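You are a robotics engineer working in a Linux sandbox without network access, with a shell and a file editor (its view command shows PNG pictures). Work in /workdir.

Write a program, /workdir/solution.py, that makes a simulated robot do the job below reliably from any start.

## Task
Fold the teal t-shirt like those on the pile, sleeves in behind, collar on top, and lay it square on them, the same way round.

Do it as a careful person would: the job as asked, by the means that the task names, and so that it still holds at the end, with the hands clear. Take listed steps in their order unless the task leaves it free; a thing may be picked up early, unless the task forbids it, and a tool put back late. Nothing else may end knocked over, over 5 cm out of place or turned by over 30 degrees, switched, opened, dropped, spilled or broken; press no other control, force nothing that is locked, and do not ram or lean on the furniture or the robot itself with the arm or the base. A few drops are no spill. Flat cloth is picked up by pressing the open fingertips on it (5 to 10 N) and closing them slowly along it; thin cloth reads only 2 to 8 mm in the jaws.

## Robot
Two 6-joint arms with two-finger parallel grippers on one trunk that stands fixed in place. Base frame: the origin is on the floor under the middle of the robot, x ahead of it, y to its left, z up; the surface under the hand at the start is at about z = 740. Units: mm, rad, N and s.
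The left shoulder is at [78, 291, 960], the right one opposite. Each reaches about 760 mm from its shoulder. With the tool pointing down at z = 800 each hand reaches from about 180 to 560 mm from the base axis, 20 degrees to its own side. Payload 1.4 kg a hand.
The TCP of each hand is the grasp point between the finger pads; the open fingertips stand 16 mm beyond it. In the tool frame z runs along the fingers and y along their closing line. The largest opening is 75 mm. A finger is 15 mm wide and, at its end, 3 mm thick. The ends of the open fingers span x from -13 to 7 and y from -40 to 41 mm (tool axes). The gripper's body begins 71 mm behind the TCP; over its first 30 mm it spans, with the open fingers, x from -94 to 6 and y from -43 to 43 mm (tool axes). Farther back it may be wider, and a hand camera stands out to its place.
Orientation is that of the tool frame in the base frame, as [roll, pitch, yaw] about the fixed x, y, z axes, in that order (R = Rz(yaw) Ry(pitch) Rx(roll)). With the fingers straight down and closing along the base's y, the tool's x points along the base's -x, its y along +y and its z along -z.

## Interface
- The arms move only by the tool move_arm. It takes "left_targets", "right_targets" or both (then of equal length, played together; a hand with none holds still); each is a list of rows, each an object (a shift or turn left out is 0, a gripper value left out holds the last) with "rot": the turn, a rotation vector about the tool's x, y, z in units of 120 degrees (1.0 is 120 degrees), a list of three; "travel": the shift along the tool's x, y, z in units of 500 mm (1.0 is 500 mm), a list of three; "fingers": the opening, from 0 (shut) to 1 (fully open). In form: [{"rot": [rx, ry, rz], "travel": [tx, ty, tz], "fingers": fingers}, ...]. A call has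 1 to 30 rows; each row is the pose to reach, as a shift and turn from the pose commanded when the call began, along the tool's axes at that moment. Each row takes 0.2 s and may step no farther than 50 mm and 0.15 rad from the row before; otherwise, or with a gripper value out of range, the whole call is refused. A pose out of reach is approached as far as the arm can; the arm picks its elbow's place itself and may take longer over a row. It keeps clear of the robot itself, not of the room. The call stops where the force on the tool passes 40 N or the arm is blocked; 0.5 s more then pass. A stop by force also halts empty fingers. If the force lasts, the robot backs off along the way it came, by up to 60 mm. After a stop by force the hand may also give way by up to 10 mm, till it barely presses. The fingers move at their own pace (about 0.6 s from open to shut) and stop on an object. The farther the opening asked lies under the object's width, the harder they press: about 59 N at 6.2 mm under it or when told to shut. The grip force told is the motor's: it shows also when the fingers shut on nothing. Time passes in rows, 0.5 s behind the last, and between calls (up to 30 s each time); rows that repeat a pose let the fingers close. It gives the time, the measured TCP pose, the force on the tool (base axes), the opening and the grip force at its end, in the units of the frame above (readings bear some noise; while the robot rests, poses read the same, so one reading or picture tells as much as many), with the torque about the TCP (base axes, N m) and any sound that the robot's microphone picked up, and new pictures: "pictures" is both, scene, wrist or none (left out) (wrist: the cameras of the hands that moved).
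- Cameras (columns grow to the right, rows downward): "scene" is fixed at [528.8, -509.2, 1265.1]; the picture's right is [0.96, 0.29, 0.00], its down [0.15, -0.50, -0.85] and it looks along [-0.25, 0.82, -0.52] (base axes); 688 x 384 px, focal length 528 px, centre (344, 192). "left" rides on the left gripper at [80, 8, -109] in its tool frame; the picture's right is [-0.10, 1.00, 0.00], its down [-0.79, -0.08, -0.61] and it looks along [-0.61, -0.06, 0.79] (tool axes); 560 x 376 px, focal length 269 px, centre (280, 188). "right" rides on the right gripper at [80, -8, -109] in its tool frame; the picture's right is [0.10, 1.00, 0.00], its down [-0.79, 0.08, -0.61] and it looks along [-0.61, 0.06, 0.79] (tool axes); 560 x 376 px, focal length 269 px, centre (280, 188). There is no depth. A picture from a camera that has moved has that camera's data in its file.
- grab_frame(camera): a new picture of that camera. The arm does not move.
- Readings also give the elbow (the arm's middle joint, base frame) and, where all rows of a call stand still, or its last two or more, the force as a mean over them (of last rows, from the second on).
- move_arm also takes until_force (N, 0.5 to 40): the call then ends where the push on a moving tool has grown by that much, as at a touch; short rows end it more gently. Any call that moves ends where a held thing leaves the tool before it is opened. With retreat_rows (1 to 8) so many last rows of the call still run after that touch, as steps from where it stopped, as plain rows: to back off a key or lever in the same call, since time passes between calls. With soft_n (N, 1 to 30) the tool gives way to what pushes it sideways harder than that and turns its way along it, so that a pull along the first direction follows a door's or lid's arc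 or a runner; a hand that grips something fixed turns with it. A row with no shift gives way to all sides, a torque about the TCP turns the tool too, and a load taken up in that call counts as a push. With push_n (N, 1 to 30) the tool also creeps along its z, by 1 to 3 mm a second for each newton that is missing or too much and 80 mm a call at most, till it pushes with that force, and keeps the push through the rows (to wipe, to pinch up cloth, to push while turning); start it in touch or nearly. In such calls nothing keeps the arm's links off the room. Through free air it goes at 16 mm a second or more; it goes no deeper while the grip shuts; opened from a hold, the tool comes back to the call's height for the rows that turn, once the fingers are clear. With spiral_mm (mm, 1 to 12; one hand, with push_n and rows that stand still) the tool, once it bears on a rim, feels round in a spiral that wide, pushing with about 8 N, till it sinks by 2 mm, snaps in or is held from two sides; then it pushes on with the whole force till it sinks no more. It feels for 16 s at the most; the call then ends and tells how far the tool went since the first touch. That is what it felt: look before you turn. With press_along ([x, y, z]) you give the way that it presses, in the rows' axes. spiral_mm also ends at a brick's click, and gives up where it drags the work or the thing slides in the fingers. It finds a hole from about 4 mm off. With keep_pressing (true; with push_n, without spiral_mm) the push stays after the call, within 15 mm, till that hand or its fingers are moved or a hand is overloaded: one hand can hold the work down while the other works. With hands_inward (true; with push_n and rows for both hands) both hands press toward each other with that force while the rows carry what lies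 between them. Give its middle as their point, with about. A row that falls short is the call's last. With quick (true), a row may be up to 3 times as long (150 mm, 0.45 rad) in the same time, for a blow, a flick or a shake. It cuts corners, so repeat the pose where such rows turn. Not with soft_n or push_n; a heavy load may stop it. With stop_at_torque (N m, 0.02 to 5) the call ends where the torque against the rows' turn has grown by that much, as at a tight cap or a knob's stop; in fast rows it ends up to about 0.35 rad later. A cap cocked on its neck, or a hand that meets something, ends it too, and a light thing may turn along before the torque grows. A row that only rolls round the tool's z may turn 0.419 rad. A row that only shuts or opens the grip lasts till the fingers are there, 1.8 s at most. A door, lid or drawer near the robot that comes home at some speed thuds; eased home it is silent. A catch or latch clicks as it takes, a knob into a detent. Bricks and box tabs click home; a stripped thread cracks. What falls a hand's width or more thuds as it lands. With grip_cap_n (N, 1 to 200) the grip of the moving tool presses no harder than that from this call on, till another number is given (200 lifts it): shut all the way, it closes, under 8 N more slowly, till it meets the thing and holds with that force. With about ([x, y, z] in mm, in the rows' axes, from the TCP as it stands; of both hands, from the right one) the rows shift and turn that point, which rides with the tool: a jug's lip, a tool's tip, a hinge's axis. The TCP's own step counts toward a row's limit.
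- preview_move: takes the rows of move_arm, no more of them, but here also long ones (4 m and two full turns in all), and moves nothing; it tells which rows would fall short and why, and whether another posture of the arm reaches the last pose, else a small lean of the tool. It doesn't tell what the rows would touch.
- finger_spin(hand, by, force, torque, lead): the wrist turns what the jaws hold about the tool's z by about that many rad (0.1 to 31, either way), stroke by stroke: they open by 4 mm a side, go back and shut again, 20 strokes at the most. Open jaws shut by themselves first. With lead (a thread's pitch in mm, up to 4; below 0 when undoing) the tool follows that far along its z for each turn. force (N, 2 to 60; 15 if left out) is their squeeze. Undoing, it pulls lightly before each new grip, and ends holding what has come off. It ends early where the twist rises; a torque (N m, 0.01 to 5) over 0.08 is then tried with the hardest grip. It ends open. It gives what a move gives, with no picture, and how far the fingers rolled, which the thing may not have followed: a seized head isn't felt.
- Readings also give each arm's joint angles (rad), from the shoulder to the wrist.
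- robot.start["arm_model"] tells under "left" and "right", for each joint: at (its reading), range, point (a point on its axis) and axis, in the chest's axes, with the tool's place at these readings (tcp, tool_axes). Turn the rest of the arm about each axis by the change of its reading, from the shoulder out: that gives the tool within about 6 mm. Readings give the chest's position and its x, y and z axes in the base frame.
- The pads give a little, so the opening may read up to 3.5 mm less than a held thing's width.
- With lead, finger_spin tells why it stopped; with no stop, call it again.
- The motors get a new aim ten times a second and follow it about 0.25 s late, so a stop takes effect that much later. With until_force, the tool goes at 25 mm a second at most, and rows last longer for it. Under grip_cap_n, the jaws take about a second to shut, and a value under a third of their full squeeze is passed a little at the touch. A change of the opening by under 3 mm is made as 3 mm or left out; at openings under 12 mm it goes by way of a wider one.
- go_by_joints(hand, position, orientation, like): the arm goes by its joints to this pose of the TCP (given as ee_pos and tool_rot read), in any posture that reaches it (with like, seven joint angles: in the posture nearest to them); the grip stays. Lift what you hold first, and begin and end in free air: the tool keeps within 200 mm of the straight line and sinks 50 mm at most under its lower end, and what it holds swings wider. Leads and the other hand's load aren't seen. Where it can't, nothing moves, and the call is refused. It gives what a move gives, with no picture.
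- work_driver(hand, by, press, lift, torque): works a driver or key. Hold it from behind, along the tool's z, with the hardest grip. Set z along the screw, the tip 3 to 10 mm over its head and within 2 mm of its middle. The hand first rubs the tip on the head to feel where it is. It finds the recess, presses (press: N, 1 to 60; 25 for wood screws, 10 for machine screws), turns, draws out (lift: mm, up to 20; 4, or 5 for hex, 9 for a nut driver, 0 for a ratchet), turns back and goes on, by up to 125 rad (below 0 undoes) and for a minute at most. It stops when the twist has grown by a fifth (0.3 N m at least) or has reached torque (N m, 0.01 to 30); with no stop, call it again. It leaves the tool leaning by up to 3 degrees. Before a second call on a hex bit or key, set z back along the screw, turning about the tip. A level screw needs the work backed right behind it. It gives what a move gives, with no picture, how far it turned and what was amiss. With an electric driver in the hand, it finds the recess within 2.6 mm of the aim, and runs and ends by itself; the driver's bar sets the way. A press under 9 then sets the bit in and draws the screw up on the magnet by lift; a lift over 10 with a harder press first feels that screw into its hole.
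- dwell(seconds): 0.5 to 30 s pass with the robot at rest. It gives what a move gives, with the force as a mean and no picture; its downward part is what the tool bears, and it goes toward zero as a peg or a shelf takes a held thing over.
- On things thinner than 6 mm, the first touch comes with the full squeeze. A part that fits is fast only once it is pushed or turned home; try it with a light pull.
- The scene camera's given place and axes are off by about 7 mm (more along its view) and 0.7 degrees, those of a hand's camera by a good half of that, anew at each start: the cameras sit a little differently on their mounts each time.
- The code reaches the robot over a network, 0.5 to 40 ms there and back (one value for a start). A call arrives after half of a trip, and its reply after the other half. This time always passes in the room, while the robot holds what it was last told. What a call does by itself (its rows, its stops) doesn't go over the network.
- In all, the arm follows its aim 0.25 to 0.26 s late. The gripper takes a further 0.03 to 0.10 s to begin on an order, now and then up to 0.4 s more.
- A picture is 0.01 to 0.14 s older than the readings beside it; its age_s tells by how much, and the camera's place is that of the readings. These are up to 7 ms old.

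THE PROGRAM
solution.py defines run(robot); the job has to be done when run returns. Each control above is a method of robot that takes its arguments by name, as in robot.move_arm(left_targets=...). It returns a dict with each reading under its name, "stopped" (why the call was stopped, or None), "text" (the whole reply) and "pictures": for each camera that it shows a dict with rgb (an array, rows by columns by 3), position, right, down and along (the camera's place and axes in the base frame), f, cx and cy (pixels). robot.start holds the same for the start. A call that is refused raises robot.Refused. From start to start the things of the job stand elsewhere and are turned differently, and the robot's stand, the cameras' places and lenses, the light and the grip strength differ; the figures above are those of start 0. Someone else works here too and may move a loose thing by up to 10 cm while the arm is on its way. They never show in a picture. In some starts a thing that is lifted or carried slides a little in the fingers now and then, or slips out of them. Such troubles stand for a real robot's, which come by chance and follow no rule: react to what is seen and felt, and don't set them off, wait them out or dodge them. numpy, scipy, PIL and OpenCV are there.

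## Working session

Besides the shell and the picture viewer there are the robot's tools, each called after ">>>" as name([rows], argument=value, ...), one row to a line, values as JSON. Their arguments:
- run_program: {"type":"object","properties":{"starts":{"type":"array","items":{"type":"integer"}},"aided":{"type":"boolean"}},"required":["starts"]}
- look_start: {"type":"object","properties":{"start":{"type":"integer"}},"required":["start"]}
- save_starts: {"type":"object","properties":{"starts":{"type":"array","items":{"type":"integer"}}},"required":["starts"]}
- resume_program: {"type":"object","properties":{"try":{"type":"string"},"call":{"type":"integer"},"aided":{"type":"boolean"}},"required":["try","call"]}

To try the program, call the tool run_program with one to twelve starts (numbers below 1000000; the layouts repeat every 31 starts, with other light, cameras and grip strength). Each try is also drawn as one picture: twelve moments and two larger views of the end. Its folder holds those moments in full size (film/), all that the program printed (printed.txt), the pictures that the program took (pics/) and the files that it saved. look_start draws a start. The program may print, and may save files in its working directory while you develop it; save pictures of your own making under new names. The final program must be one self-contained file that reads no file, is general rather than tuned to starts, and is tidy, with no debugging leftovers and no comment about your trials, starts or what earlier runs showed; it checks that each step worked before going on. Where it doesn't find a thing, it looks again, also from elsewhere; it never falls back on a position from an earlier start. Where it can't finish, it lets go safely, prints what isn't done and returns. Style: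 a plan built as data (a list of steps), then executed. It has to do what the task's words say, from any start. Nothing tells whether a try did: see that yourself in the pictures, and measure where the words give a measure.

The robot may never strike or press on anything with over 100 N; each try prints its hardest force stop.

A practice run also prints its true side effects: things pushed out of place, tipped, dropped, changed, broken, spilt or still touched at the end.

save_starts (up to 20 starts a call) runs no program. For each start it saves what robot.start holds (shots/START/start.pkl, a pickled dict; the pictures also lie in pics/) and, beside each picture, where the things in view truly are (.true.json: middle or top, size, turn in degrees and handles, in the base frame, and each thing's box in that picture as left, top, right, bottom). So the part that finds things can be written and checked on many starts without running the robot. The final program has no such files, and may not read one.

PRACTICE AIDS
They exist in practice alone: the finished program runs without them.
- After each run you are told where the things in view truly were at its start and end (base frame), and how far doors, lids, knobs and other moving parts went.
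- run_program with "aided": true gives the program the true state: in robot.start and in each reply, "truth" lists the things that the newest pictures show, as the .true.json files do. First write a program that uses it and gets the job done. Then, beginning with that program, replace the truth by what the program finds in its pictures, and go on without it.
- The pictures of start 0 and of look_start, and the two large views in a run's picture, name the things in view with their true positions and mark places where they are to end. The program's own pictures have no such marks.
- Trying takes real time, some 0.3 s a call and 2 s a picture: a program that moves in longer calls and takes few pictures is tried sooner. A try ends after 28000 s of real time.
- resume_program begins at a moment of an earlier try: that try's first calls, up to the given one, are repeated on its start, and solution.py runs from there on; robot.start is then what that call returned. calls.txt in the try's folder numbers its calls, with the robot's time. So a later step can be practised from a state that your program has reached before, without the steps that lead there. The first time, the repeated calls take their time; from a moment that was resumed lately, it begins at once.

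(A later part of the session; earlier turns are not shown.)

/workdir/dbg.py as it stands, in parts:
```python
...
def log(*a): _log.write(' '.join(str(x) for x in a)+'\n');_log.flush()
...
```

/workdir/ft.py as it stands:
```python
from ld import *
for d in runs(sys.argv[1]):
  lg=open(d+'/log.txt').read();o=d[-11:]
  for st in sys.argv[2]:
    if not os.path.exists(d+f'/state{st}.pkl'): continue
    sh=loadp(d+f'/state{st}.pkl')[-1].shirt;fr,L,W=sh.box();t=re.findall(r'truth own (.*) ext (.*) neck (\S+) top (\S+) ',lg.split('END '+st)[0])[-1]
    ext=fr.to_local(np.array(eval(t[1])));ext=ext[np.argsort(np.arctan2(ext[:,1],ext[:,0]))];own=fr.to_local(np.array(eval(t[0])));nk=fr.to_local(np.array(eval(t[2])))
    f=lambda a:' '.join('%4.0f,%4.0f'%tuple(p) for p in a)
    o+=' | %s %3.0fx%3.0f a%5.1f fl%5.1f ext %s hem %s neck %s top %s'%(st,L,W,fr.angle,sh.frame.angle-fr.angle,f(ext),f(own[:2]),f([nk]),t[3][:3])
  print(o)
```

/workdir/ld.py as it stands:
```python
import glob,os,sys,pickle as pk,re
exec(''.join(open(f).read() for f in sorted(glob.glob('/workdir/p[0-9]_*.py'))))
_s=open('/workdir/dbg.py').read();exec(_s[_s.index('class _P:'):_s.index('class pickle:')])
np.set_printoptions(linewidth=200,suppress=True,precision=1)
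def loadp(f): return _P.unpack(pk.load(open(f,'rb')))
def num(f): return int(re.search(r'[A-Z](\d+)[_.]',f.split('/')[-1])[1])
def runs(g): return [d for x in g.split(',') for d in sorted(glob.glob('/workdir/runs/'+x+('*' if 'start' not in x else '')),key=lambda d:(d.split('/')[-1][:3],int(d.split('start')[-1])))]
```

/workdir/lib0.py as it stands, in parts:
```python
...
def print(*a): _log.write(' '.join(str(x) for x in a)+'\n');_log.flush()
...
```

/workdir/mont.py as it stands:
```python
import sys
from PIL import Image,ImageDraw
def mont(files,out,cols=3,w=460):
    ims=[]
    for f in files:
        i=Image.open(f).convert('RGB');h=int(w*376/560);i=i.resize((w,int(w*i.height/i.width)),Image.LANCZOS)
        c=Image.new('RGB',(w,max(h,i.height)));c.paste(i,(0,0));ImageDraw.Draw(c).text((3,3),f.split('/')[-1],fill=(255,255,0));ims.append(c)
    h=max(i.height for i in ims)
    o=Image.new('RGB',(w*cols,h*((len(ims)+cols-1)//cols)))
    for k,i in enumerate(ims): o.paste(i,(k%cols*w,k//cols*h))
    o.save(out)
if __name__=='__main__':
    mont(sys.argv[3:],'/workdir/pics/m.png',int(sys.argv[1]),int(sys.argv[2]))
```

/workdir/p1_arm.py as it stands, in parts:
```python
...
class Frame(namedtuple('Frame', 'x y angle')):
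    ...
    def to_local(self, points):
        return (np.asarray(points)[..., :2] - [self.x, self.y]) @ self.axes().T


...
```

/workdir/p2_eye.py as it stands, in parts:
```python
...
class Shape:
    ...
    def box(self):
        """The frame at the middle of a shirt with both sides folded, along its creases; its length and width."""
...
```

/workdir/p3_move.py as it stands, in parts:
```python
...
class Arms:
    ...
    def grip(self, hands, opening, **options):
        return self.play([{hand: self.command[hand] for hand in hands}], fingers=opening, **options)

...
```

View /workdir/pics/m.png

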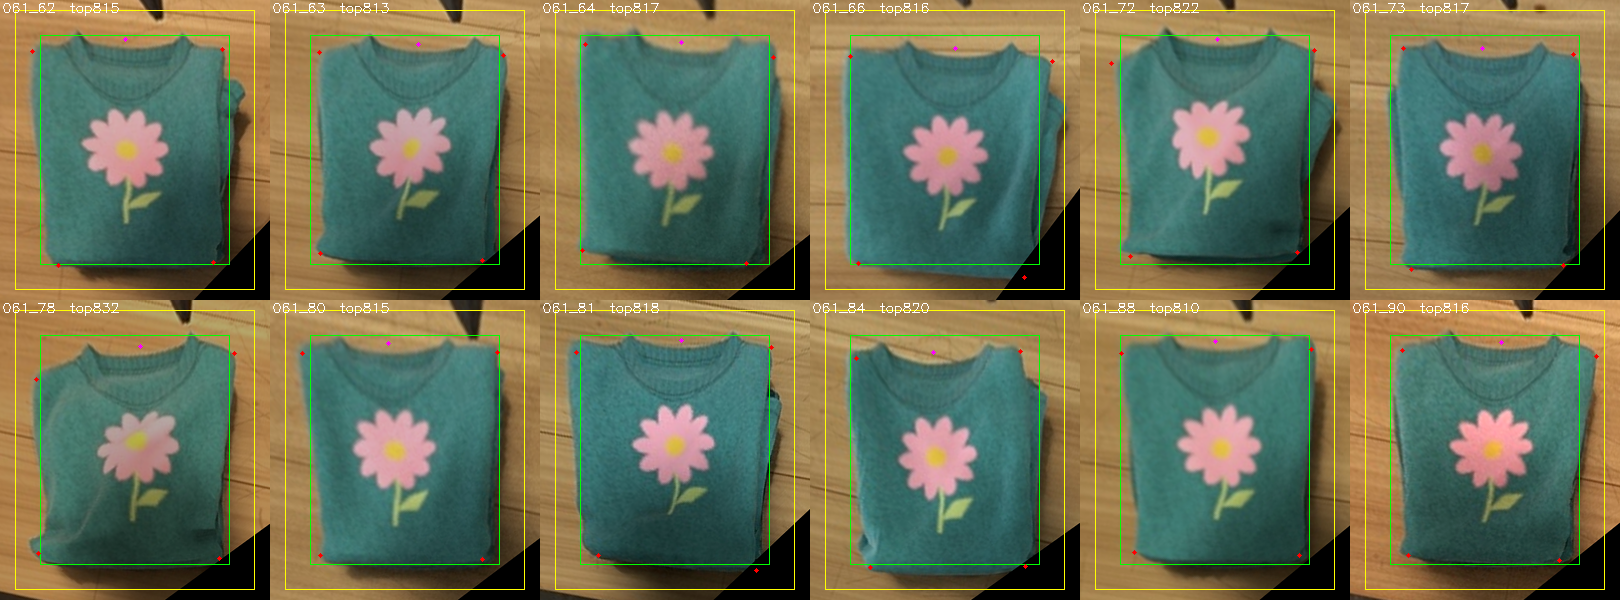

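```bash
cd /workdir; python3 tv.py '061_start62,061_start66,061_start72,061_start78,061_start81,061_start84' DEF 1.25; python3 ft.py 061 EFG | cut -c1-330
```

```text
061_start62 | E 436x161 a  2.4 fl  0.7 ext -216, -86  199, -78  220,  66 -217,  80 hem -220,  11 -221, -17 neck  207,  12 top 764 | F 245x180 a  3.9 fl -1.3 ext -121, -75   92, -95  106,  90 -108,  85 hem   65,  30   55, -77 neck  108,   4 top 776 | G 239x182 a  5.6 fl  0.2 ext -118, -74   95, -90  101,  99 -108,  84 hem   67,  
061_start63 | E 440x158 a -2.0 fl  3.0 ext -215, -80  194, -84  196,  80 -220,  89 hem -225,  19 -218,  -5 neck  202,  -7 top 767 | F 242x171 a -1.3 fl  1.5 ext -121, -73  100, -86   92,  87 -113,  80 hem   64,  33   62, -22 neck  103,  -3 top 775 | G 235x168 a  8.3 fl  0.9 ext -117, -74  101, -89   94,  85 -109,  78 hem   73,  
061_start64 | E 437x167 a -2.2 fl -0.9 ext -213, -78  200, -84  199,  86 -222,  89 hem -223,  18 -220, -31 neck  205,   7 top 769 | F 238x186 a  0.2 fl -3.5 ext -121, -72   95, -91   89,  97 -107,  88 hem   24,  36   54, -40 neck   98,  -1 top 780 | G 235x183 a  7.9 fl -0.3 ext -120, -69   96, -91   93,  95 -105,  88 hem   28,  
061_start66 | E 438x166 a -0.4 fl  1.3 ext -212, -88  202, -86  195,  87 -220,  84 hem -222,  20 -219, -29 neck  206,   5 top 764 | F 248x189 a  0.6 fl -5.1 ext -121, -80   98, -92   92,  98 -116,  85 hem   49,  38   48, -57 neck  102,  -3 top 776 | G 244x189 a  1.0 fl -6.6 ext -114, -85  103, -89   91, 105 -116,  83 hem   48,  
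061_start72 | E 442x160 a  2.0 fl  0.6 ext -222, -83  185, -86  177,  91 -229,  74 hem -216,   3 -222, -10 neck  195,   4 top 779 | F 240x181 a -1.2 fl -0.2 ext -109, -85   85, -99   82,  93 -113,  82 hem    1, -12   16, -42 neck   98,  -4 top 786 | G 245x180 a  4.2 fl -2.6 ext -110, -75   83, -96   84,  97 -109,  93 hem    6,  
061_start73 | E 437x162 a  3.0 fl -0.5 ext -219, -80  201, -78  199,  90 -218,  82 hem -221,  13 -219, -15 neck  202,  12 top 765 | F 243x174 a  2.6 fl  2.4 ext -111, -83   90, -89   99,  88 -122,  73 hem   27,  27   28, -35 neck  101,   8 top 780 | G 240x175 a  5.5 fl  2.6 ext -110, -84   89, -90   97,  87 -120,  74 hem   26,  
061_start78 | E 438x161 a  0.9 fl -2.6 ext -216, -72  191, -90  186,  73 -227,  59 hem -216, -11 -196,  11 neck  196,  -7 top 783 | F 242x180 a -1.7 fl -1.9 ext -111, -92  103, -89   71,  93 -114,  88 hem   45,  14   56, -12 neck  102,  -2 top 791 | G 240x179 a 11.8 fl -1.4 ext -113, -87   96, -96   76,  92 -112,  91 hem   50,  
061_start80 | E 436x166 a  3.7 fl  0.9 ext -214, -81  198, -83  201,  90 -218,  83 hem -221,  18 -218, -24 neck  208,  11 top 768 | F 240x177 a  5.1 fl  0.3 ext -120, -74   99, -88  103,  89 -108,  86 hem   76,  33   43, -35 neck  107,  11 top 777 | G 238x177 a  8.9 fl  0.2 ext -118, -71  100, -86  100,  94 -108,  87 hem   72,  
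061_start81 | E 435x164 a -1.7 fl  0.1 ext -215, -92  201, -91  198,  78 -221,  79 hem -223,  11 -219, -22 neck  204, -11 top 764 | F 248x180 a  0.6 fl  2.1 ext -121, -84  104,-101   94,  92 -113,  71 hem   53,  38   47, -55 neck  110, -12 top 776 | G 244x181 a  4.1 fl  4.9 ext -121, -84  109, -98   94,  96 -111,  72 hem   55,  
061_start84 | E 439x162 a  3.7 fl  0.3 ext -219, -79  203, -75  201,  82 -214,  93 hem -222,  28 -223, -16 neck  207,   3 top 766 | F 244x175 a  9.0 fl -0.7 ext -116, -81  101, -82  104,  77 -115,  74 hem   65,  42   39, -30 neck  103,  -2 top 780 | G 242x178 a  8.4 fl -0.5 ext -120, -80   94, -89  106,  69 -115,  76 hem   66,  
061_start88 | E 436x160 a  2.1 fl -0.4 ext -216, -84  192, -86  197,  91 -216,  86 hem -220,  12 -223, -16 neck  201,  -1 top 765 | F 245x173 a  2.0 fl -2.0 ext -120, -77   90, -93   91,  94 -119,  82 hem   42,  28   37, -17 neck   97,   3 top 778 | G 240x171 a  7.5 fl -2.6 ext -116, -80   92, -91   93,  86 -118,  79 hem   45,  
061_start90 | E 437x160 a -1.1 fl  2.6 ext -216, -82  202, -82  192,  85 -220,  84 hem -225,  26 -218, -11 neck  203,  -3 top 768 | F 238x176 a  1.2 fl  0.2 ext -121, -72   99, -95   90,  92 -110,  78 hem   73,  42   61, -34 neck  105,  -6 top 778 | G 232x175 a 10.5 fl -0.4 ext -117, -71   98, -95   94,  88 -107,  79 hem   78,  
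```

View /workdir/pics/m.png

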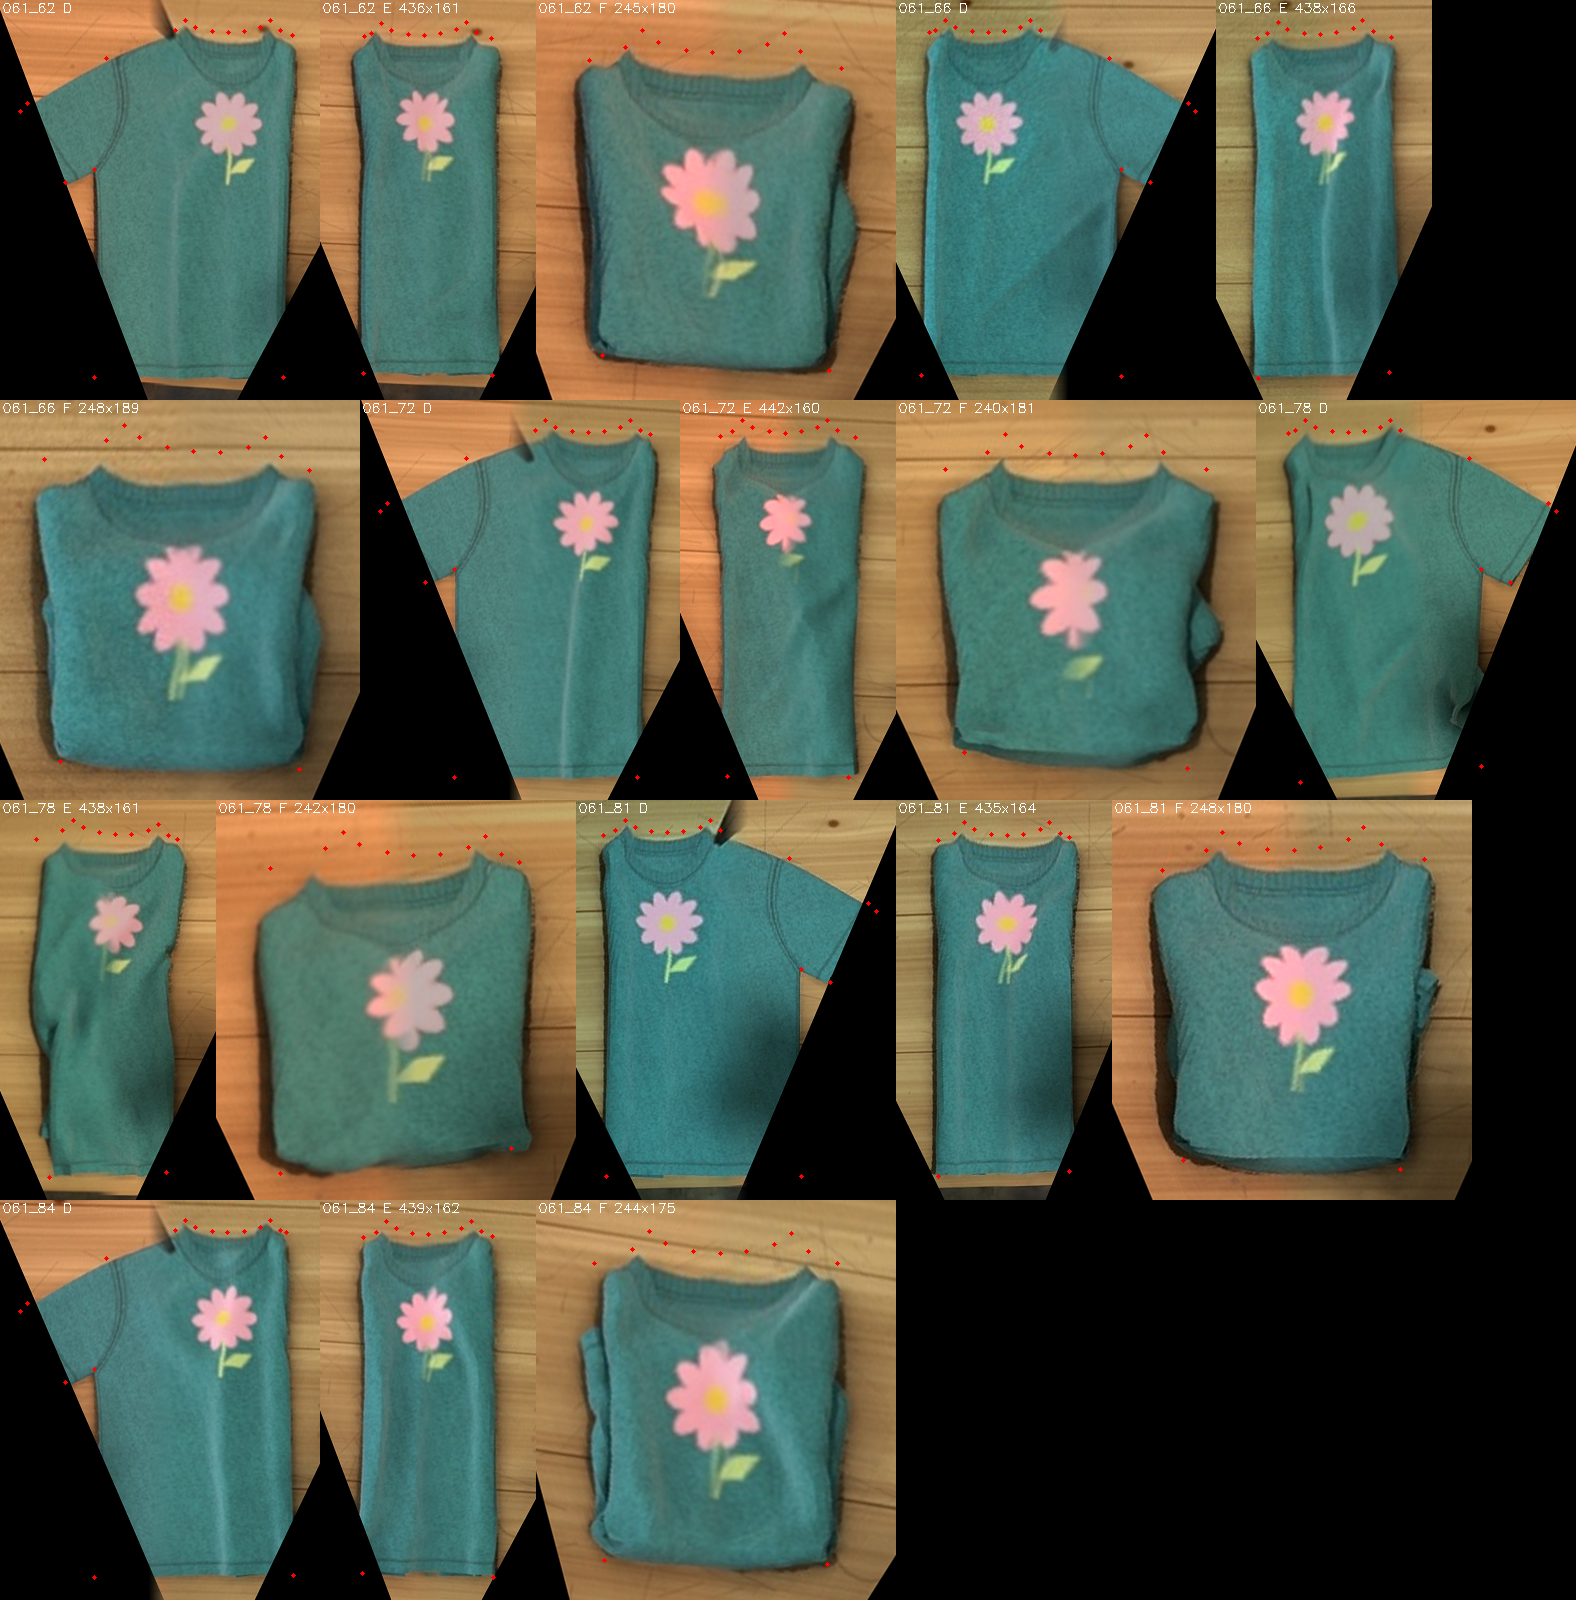

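```bash
cd /workdir; sed -n '/STEP C/,/END E/p' runs/061_start78/log.txt | cut -c1-200; sed -n '/STEP E/,/END E/p' runs/061_start72/log.txt | cut -c1-200; ls runs/061_start78/[CD]*scene.jpg; python3 mont.py 3 560 runs/061_start78/[ACD]*scene.jpg
```

```text
STEP C draw the shirt within reach
   c7 t19   | r 431,-232,845,26,1,0 lag 4,-0,6,0,1,0 F-3,-0,1 g22.2
   c8 t20 [C0]  | r 429,-232,789,26,1,0 lag 2,0,6,0,1,0 F1,-0,2 g22.2
  locate 1 [ 351.7 -132.5   25.9   -0.    90.    90.    -0.    90.    90. ] m0.76
  undisturbed True
   c9 t21   | r 428,-231,762,26,-0,-0 lag 4,0,5,0,1,0 F-0,0,1 g22.2
   c10 t23   | r 427,-232,742,26,0,-0 lag 4,-0,17,-0,1,0 F-2,-0,8 g22.2
   c11 t27   | r 305,-220,742,27,-2,-3 lag 64,11,16,0,12,-3 F9,-1,21 g21.8
   c12 t28   | r 259,-233,841,26,-1,-1 lag -2,-1,-3,-0,-1,-1 F1,2,-2 g22.2
   c13 t30 [C1]  | l 279,118,1032,-60,19,-0 lag -1,-1,2,-0,0,-0 F1,-1,1 g74.9 | r 280,-194,1028,60,19,-0 lag -1,-1,-1,-0,-1,-0 F1,1,-0 g74.9
  locate 3 [ 221.5 -119.8    7.7   -0.1   90.    90.    -0.    90.    90. ] m0.96
  truth own [[199, 47, 740], [247, -279, 742], [595, -322, 742], [531, 178, 743]] ext [[199, 47], [247, -279], [595, -322], [531, 178]] neck 651,-61,742 top 748.0 | piles 392,-545,-6 402,-547,-8
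  END C call 13 real 69
STEP D fold the first side and sleeve behind
   c14 t34   | l 597,16,844,6,36,-1 lag 2,2,5,-0,0,-1 F-12,7,-2 g41.0 | r 240,-42,841,8,-13,-0 lag -1,-2,2,0,0,-0 F-4,-5,0 g41.0
   c15 t35 [D0]  | l 601,11,794,6,36,-1 lag 2,0,10,-0,1,-1 F0,1,1 g41.0 | r 243,-39,787,8,-12,0 lag 2,1,3,0,1,0 F1,-0,2 g41.0
  locate 2 [ 220.4 -119.5    8.1   -0.1   90.    90.    -0.    90.    90. ] m0.96
  undisturbed True
   c16 t36   | l 598,12,758,7,34,0 lag 1,0,6,-0,0,-0 F-7,5,0 g41.0 | r 241,-39,762,8,-13,-0 lag 3,1,3,0,1,0 F1,-0,1 g41.0
   c17 t38   | l 607,7,746,7,36,-1 lag 9,-4,30,0,2,-1 F-9,5,7 g41.0 | r 237,-41,743,7,-16,0 lag -0,-1,24,-0,-1,0 F-1,-4,13 g41.0
   c18 t43   | l 611,4,746,7,37,-1 lag 13,-8,31,-0,3,-2 F-6,3,6 g3.9 | r 236,-40,743,7,-17,0 lag -1,0,24,-0,-1,0 F3,-1,12 g2.7
   c19 t47   | l 618,-136,925,-1,66,-14 lag -4,1,3,-0,-1,-0 F-6,5,-0 g3.5 | r 256,-189,923,7,-6,2 lag 1,0,-3,-0,0,0 F-1,-0,-2 g2.3
   c20 t52   | l 625,91,751,-0,35,-25 lag 4,-3,10,-0,1,-0 F-2,1,2 g3.5 | r 255,92,750,-0,-8,-12 lag 3,1,5,0,1,1 F-4,-6,1 g2.3
   c21 t53   | l 625,91,751,-0,35,-25 lag 3,-3,9,-0,1,-0 F-2,0,2 g22.6 | r 255,91,747,0,-9,-12 lag 3,0,3,0,0,0 F-3,-5,1 g22.2
   c22 t54   | l 605,104,757,1,33,-24 lag -0,-1,-8,1,-1,0 F7,-2,-2 g22.6 | r 255,94,765,-0,-8,-12 lag -1,-3,-8,0,-1,-1 F-2,-3,-1 g22.2
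   c23 t55   | l 600,106,841,1,34,-25 lag -4,1,-14,0,-1,1 F-0,1,-3 g22.6 | r 256,97,855,-1,-6,-5 lag -1,1,-4,0,0,-1 F2,4,-0 g22.2
   c24 t58 [D1]  | l 363,155,1027,-60,20,-0 lag 3,-1,-3,0,0,-0 F3,-1,1 g74.9 | r 361,-158,1025,60,18,0 lag -0,-1,-4,-0,-1,0 F3,2,0 g74.9
  locate 3 [236.1  43.9  -2.5  -2.8  59.5  73.8  17.1  90.   90. ] m0.86
  truth own [[241, 33, 742], [265, -131, 742], [568, -220, 748], [579, -58, 741]] ext [[235, 100], [291, -171], [568, -220], [674, 79]] neck 663,25,742 top 773.0 | piles 392,-545,-6 402,-547,-8
  END D call 24 real 214
STEP E fold the second side and sleeve behind
   c25 t61   | r 621,-62,847,-1,33,1 lag 0,2,6,0,0,0 F-11,-6,-0 g41.0 | l 264,-26,840,-2,-7,-1 lag 1,0,3,-0,0,0 F-5,8,-0 g41.0
   c26 t62 [E0]  | r 624,-59,781,-1,36,0 lag -0,-1,-2,-0,-0,0 F5,3,-1 g41.0 | l 267,-35,788,-1,-8,-0 lag 4,-1,4,-0,1,-0 F-1,2,1 g41.0
  undisturbed True
   c27 t63   | r 626,-58,770,-1,35,-0 lag 2,-0,7,0,1,0 F-5,-3,1 g41.0 | l 261,-35,763,-1,-8,-0 lag 2,-2,5,-0,0,-1 F0,0,1 g41.0
   c28 t65   | r 635,-53,746,-1,34,1 lag 13,5,32,0,3,1 F-7,-3,7 g41.0 | l 262,-36,741,-1,-9,-0 lag 2,-3,24,0,0,-1 F-2,4,9 g41.0
   c29 t70   | r 638,-52,747,-1,35,1 lag 16,6,32,0,4,1 F-1,-1,6 g3.5 | l 261,-33,741,-1,-9,0 lag 1,-0,24,0,-0,-0 F-1,2,9 g3.5
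   c30 t74   | r 629,90,912,1,57,12 lag -3,-2,-8,0,-1,-1 F2,2,-1 g3.5 | l 268,116,923,-1,1,-3 lag 4,-2,-1,0,0,-0 F3,-2,1 g3.5
   c31 t77   | r 628,-59,748,-2,32,27 lag 3,14,7,1,1,2 F5,3,1 g3.5 | l 260,-45,748,-3,-8,13 lag 3,3,5,-0,0,-0 F-2,5,2 g3.5
   c32 t79   | l 259,-43,749,-3,-8,13 lag 3,4,6,-0,0,0 F-2,2,-0 g22.6 | r 628,-52,751,-0,33,28 lag 3,20,11,3,1,3 F4,4,0 g22.2
   c33 t80   | l 264,-53,772,-2,-8,13 lag 3,1,1,0,0,-0 F3,-3,1 g22.6 | r 607,-81,756,-3,31,25 lag -1,2,-8,-0,-1,0 F7,2,-2 g22.6
   c34 t81   | l 256,-43,848,-2,-7,12 lag -1,3,-6,-0,-1,1 F6,-7,-1 g22.6 | r 602,-81,843,-3,30,25 lag -5,3,-11,-0,-2,-0 F5,2,-2 g22.6
   c35 t84 [E1]  | l 370,193,1028,-60,19,-0 lag -1,3,-2,0,-0,-0 F-4,1,-2 g74.9 | r 373,-121,1028,59,20,0 lag 2,1,-1,-1,0,0 F1,1,-0 g74.9
  locate 3 [230.3  30.6  -1.7   1.9  62.6  98.2  15.   82.5  78.1] m0.77 box [457.5  24.    0.9 438.  160.7]
  truth own [[242, 9, 742], [261, 32, 742], [597, 64, 749], [512, -31, 742]] ext [[243, -52], [650, -63], [642, 100], [230, 79]] neck 654,20,742 top 783.0 | piles 392,-545,-6 402,-547,-8
  END E call 35 real 362
STEP E fold the second side and sleeve behind
   c18 t46   | l 610,81,846,1,31,-2 lag 1,-2,6,-0,0,-0 F6,-3,1 g41.8 | r 253,33,839,2,-9,1 lag 1,-4,-1,0,0,-0 F-3,-4,-0 g41.0
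   c19 t48 [E0]  | l 617,72,797,1,36,-1 lag 5,-3,12,0,1,-1 F-1,2,2 g41.8 | r 250,45,785,1,-13,-0 lag -1,-5,2,0,1,-0 F-3,-4,1 g41.0
  undisturbed True
   c20 t49   | l 611,75,760,1,35,0 lag 4,-3,9,0,1,-1 F1,-0,2 g41.8 | r 251,52,762,1,-15,0 lag -1,-2,3,0,0,-0 F-3,-3,1 g41.0
   c21 t51   | l 623,70,750,1,35,-0 lag 15,-7,37,-0,4,-1 F-6,2,9 g40.7 | r 255,56,744,1,-12,2 lag 3,5,25,-0,-1,1 F4,2,10 g41.0
   c22 t56   | l 625,69,750,1,35,-0 lag 17,-8,37,-0,4,-1 F-3,1,8 g4.0 | r 254,54,743,1,-12,1 lag 2,2,25,-0,-1,1 F3,0,10 g2.9
   c23 t60   | l 614,-71,911,-2,53,-11 lag -3,0,-13,-0,-1,1 F2,-1,-0 g3.6 | r 260,-95,925,1,-3,4 lag 3,3,-2,-0,0,-0 F4,2,0 g2.2
   c24 t64   | l 617,85,753,2,29,-25 lag 5,-6,15,-1,1,-1 F-1,-1,2 g3.6 | r 254,67,749,3,-7,-11 lag 5,1,4,0,1,1 F-4,-6,2 g2.2
   c25 t64   | l 617,85,753,2,29,-25 lag 6,-7,14,-1,2,-1 F-6,1,3 g22.7 | r 254,67,749,2,-8,-12 lag 5,1,4,-0,1,1 F-2,-2,0 g23.0
   c26 t65   | l 597,99,754,3,27,-25 lag -1,-4,-9,0,-0,-0 F4,-2,-2 g22.7 | r 256,72,774,2,-8,-12 lag 4,-2,1,-0,0,0 F-2,-4,-1 g23.0
   c27 t67   | l 592,106,842,3,27,-24 lag -3,-0,-13,1,-1,0 F7,-2,-2 g22.7 | r 251,60,848,2,-7,-10 lag 1,-2,-7,-0,-0,-1 F5,8,-0 g23.0
   c28 t70 [E1]  | l 361,138,1028,-60,20,-0 lag 2,-0,-1,0,0,-0 F2,-0,-0 g74.9 | r 359,-176,1025,60,19,-0 lag -1,-1,-4,-0,-1,-0 F-2,-1,-2 g74.9
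  locate 3 [232.2  -5.3   2.5   5.8  76.1  80.8   3.1  74.5  88. ] m0.90 box [457.3   3.3   2.  441.6 159.7]
  truth own [[241, -1, 744], [236, -14, 742], [573, 63, 741], [575, -40, 745]] ext [[226, 69], [238, -87], [645, -76], [631, 100]] neck 652,14,742 top 779.0 | piles 394,-312,-10 404,-315,-13
  END E call 28 real 353
runs/061_start78/C1_scene.jpg
runs/061_start78/D1_scene.jpg
```

View /workdir/pics/m.png

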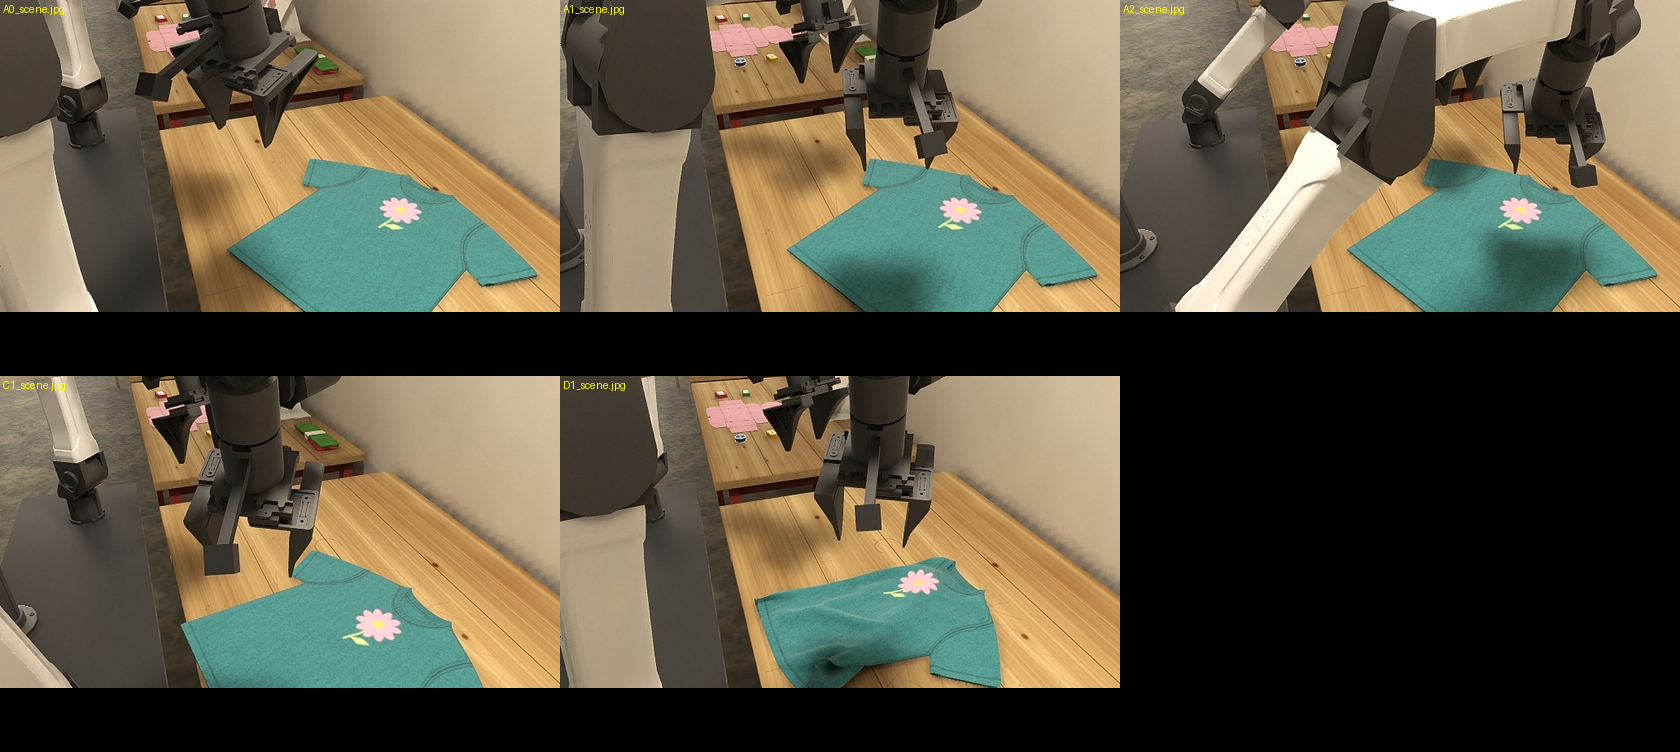

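```bash
cd /workdir; cat > z9.py <<'E'
from ld import *
R=[]
for d in runs(sys.argv[1]):
    lg=open(d+'/log.txt').read();o=''
    if 'END E' not in lg or 'STEP D' not in lg: continue
    r=[]
    for st in 'DE':
        part=lg.split('STEP '+st)[1].split('END '+st)[0];ls=part.split('\n')
        rows=[re.findall(r'\| ([lr]) (\S+) lag (\S+) F\S+ g([\d.]+)',l) for l in ls];rows=[m for m in rows if len(m)==2]
        k=[i for i,m in enumerate(rows) if all(float(x[3])<12 for x in m) and float(m[0][1].split(',')[2])>850][-1]
        P=lambda m:[np.array(x[1].split(','),float) for x in m];top,grip,end=P(rows[k]),P(rows[k-1]),P(rows[k+1])
        t=re.findall(r'truth own (.*) ext (.*) neck (\S+) top (\S+) ',part)[-1];own=np.array(eval(t[0]));neck=np.array(eval(t[2]))
        sh=loadp(d+f'/state{st}.pkl')[-1].shirt;fr=sh.box()[0] if st=='E' else sh.frame;side=1 if rows[k][0][0]=='l' else -1
        uv=fr.to_local(own);mine,other=(3,2) if side>0 else (2,3);hm,ho=(0,1) if side>0 else (1,0)
        o+=' | %s %s h far %3.0f near %3.0f in %3.0f gaps %s %s sleeve %3.0f,%4.0f'%(st,'LR'[side<0],top[0][2]-740,top[1][2]-740,abs(top[0][1]-grip[0][1]),rows[k][0][3],rows[k][1][3],uv[mine,0],side*uv[mine,1])
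        if st=='E': o+=' first %3.0f,%3.0f'%(uv[other,0],side*uv[other,1])
        o+=' hem %3.0f,%3.0f top %s'%(side*uv[hm,1],side*uv[ho,1],t[3][:3]);r.append(float(t[3]))
    R.append((r[1],d[-11:]+o))
for x in sorted(R): print(x[1])
E
python3 z9.py 058,060,061
```

```text
060_start45 | D R h far 191 near 187 in 142 gaps 3.2 4.0 sleeve 357, -72 hem  13,-163 top 758 | E L h far 179 near 183 in 143 gaps 3.6 4.4 sleeve 128, -56 first 132, 56 hem  24,-20 top 761
058_start11 | D R h far 175 near 186 in 143 gaps 3.2 4.1 sleeve 339, -66 hem   9,-168 top 757 | E L h far 175 near 179 in 142 gaps 3.6 4.1 sleeve 131, -59 first 119, 56 hem  13,-27 top 762
058_start18 | D R h far 171 near 187 in 146 gaps 3.6 3.6 sleeve 358, -75 hem   0,-166 top 759 | E L h far 173 near 179 in 141 gaps 3.1 4.2 sleeve 129, -52 first 131, 55 hem  10,-25 top 762
060_start34 | D R h far 176 near 184 in 143 gaps 3.0 2.7 sleeve 361, -70 hem   4,-163 top 758 | E L h far 168 near 184 in 143 gaps 4.2 3.6 sleeve 125, -44 first 136, 58 hem  25,-22 top 762
060_start44 | D R h far 174 near 180 in 143 gaps 2.9 3.5 sleeve 354, -73 hem  -3,-163 top 759 | E L h far 165 near 181 in 140 gaps 4.2 4.4 sleeve 131, -53 first 133, 57 hem  20,-17 top 762
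058_start29 | D R h far 183 near 183 in 147 gaps 3.6 4.0 sleeve 355, -72 hem  -0,-166 top 759 | E L h far 175 near 182 in 146 gaps 4.2 4.4 sleeve 129, -55 first 133, 64 hem  13,-13 top 763
060_start57 | D R h far 172 near 184 in 142 gaps 3.2 4.1 sleeve 348, -64 hem  -1,-166 top 760 | E L h far 168 near 184 in 144 gaps 3.8 3.8 sleeve 128, -48 first 123, 52 hem  16,-22 top 763
/058_start9 | D L h far 179 near 182 in 149 gaps 3.3 4.3 sleeve 353, -72 hem   8,-163 top 759 | E R h far 173 near 183 in 141 gaps 3.3 3.3 sleeve 133, -47 first 125, 64 hem  41,-19 top 764
058_start22 | D R h far 188 near 183 in 141 gaps 4.1 3.4 sleeve 357, -68 hem   4,-161 top 762 | E L h far 176 near 185 in 142 gaps 3.1 3.1 sleeve 127, -48 first 131, 57 hem  26,-20 top 764
060_start59 | D L h far 183 near 180 in 148 gaps 2.5 3.3 sleeve 349, -76 hem   3,-162 top 759 | E R h far 170 near 180 in 142 gaps 3.2 4.1 sleeve 132, -45 first 126, 69 hem  28,-15 top 764
061_start62 | D R h far 181 near 183 in 145 gaps 3.4 3.4 sleeve 353, -78 hem  -1,-161 top 759 | E L h far 176 near 179 in 142 gaps 2.8 2.8 sleeve 132, -52 first 127, 71 hem  11,-17 top 764
061_start66 | D L h far 187 near 185 in 138 gaps 3.5 3.8 sleeve 347, -85 hem  10,-155 top 761 | E R h far 170 near 184 in 146 gaps 3.5 4.2 sleeve 130, -47 first 122, 72 hem  29,-20 top 764
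061_start81 | D L h far 171 near 185 in 143 gaps 3.6 4.0 sleeve 339, -73 hem  -1,-163 top 760 | E R h far 180 near 183 in 140 gaps 4.3 3.6 sleeve 126, -65 first 118, 68 hem  22,-11 top 764
058_start30 | D L h far 179 near 182 in 145 gaps 3.8 4.2 sleeve 356, -75 hem   4,-159 top 761 | E R h far 170 near 181 in 144 gaps 3.1 3.8 sleeve 131, -50 first 129, 67 hem  31,-20 top 765
060_start38 | D L h far 181 near 183 in 141 gaps 4.0 3.8 sleeve 347, -82 hem   5,-161 top 763 | E R h far 164 near 183 in 144 gaps 3.2 4.5 sleeve 128, -52 first 127, 69 hem  20,-14 top 765
060_start40 | D L h far 185 near 187 in 144 gaps 3.5 3.9 sleeve 339, -80 hem   3,-164 top 759 | E R h far 182 near 183 in 143 gaps 3.7 3.7 sleeve 130, -59 first 119, 71 hem  19,-16 top 765
060_start47 | D L h far 184 near 181 in 145 gaps 3.3 2.6 sleeve 343, -81 hem   3,-164 top 762 | E R h far 168 near 182 in 144 gaps 3.3 4.0 sleeve 131, -55 first 121, 77 hem  22,-17 top 765
060_start50 | D L h far 174 near 186 in 147 gaps 3.5 3.9 sleeve 350, -78 hem  11,-153 top 759 | E R h far 181 near 181 in 143 gaps 3.5 3.5 sleeve 120, -49 first 124, 66 hem  35,-19 top 765
060_start55 | D L h far 178 near 188 in 143 gaps 3.6 3.6 sleeve 347, -86 hem   3,-163 top 763 | E R h far 169 near 184 in 142 gaps 2.4 3.0 sleeve 125, -55 first 120, 71 hem  25,-22 top 765
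061_start73 | D R h far 171 near 185 in 148 gaps 3.2 3.6 sleeve 338, -50 hem  -1,-162 top 760 | E L h far 177 near 182 in 141 gaps 3.6 4.0 sleeve 122, -36 first 112, 38 hem  13,-15 top 765
061_start88 | D R h far 176 near 186 in 144 gaps 3.2 3.6 sleeve 354, -77 hem  -4,-168 top 758 | E L h far 174 near 181 in 143 gaps 3.6 3.6 sleeve 128, -38 first 129, 69 hem  12,-16 top 765
058_start26 | D R h far 177 near 184 in 143 gaps 3.3 4.4 sleeve 343, -67 hem   3,-161 top 760 | E L h far 172 near 183 in 143 gaps 3.3 3.7 sleeve 117, -52 first 118, 52 hem  29,-18 top 766
060_start48 | D L h far 180 near 184 in 143 gaps 3.5 4.0 sleeve 347, -76 hem   4,-159 top 761 | E R h far 170 near 182 in 144 gaps 3.4 3.8 sleeve 128, -56 first 122, 66 hem  23,-19 top 766
061_start84 | D R h far 187 near 185 in 139 gaps 3.3 3.6 sleeve 351, -84 hem   9,-159 top 758 | E L h far 173 near 186 in 144 gaps 3.3 3.9 sleeve 117, -43 first 125, 73 hem  28,-16 top 766
058_start13 | D R h far 158 near 183 in 140 gaps 2.4 2.2 sleeve 345, -48 hem  -8,-158 top 763 | E L h far 173 near 179 in 141 gaps 3.0 2.7 sleeve 124, -57 first 116, 28 hem  23,-13 top 767
058_start17 | D L h far 183 near 186 in 143 gaps 3.2 3.8 sleeve 349, -76 hem   3,-162 top 761 | E R h far 164 near 183 in 146 gaps 3.4 3.8 sleeve 132, -30 first 127, 62 hem  22,-21 top 767
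061_start63 | D L h far 179 near 184 in 145 gaps 3.6 4.0 sleeve 344, -70 hem   6,-157 top 764 | E R h far 175 near 183 in 142 gaps 3.4 3.6 sleeve 134, -60 first 108, 61 hem   5,-19 top 767
058_start28 | D L h far 174 near 179 in 146 gaps 3.6 3.8 sleeve 352, -73 hem   6,-157 top 761 | E R h far 176 near 181 in 141 gaps 3.2 3.6 sleeve 131, -44 first 132, 72 hem  26,-12 top 768
060_start53 | D R h far 189 near 189 in 139 gaps 3.0 4.6 sleeve 357, -76 hem   8,-166 top 760 | E L h far 171 near 187 in 142 gaps 4.2 3.8 sleeve 123, -46 first 130, 61 hem  21,-20 top 768
061_start80 | D R h far 184 near 186 in 147 gaps 3.7 3.0 sleeve 352, -78 hem  10,-159 top 760 | E L h far 183 near 178 in 140 gaps 3.7 3.7 sleeve 124, -60 first 130, 65 hem  18,-24 top 768
061_start90 | D L h far 176 near 179 in 144 gaps 3.5 3.9 sleeve 343, -74 hem  -6,-164 top 761 | E R h far 177 near 188 in 138 gaps 3.2 3.5 sleeve 130, -45 first 116, 68 hem  11,-26 top 768
061_start64 | D L h far 186 near 183 in 145 gaps 3.5 3.7 sleeve 344, -75 hem  -3,-159 top 766 | E R h far 176 near 182 in 145 gaps 3.7 3.5 sleeve 125, -59 first 123, 70 hem  31,-18 top 769
058_start19 | D L h far 166 near 187 in 145 gaps 3.4 3.7 sleeve 350, -80 hem   4,-159 top 761 | E R h far 178 near 181 in 141 gaps 2.8 2.8 sleeve 133, -51 first 124, 67 hem  12,-20 top 775
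/058_start3 | D R h far 178 near 185 in 142 gaps 3.7 4.2 sleeve 357, -72 hem   6,-158 top 757 | E L h far 174 near 187 in 144 gaps 3.7 2.0 sleeve 115, -50 first 125, 52 hem  30,-27 top 776
061_start72 | D R h far 190 near 184 in 142 gaps 3.2 4.3 sleeve 350, -70 hem -15,-162 top 760 | E L h far 171 near 185 in 140 gaps 3.6 2.2 sleeve 116, -47 first 118, 56 hem   3,-10 top 779
061_start78 | D L h far 185 near 183 in 140 gaps 3.5 2.3 sleeve 347, -87 hem -11,-173 top 773 | E R h far 172 near 183 in 142 gaps 3.5 3.5 sleeve 140, -38 first  54, 56 hem -11, 11 top 783
```

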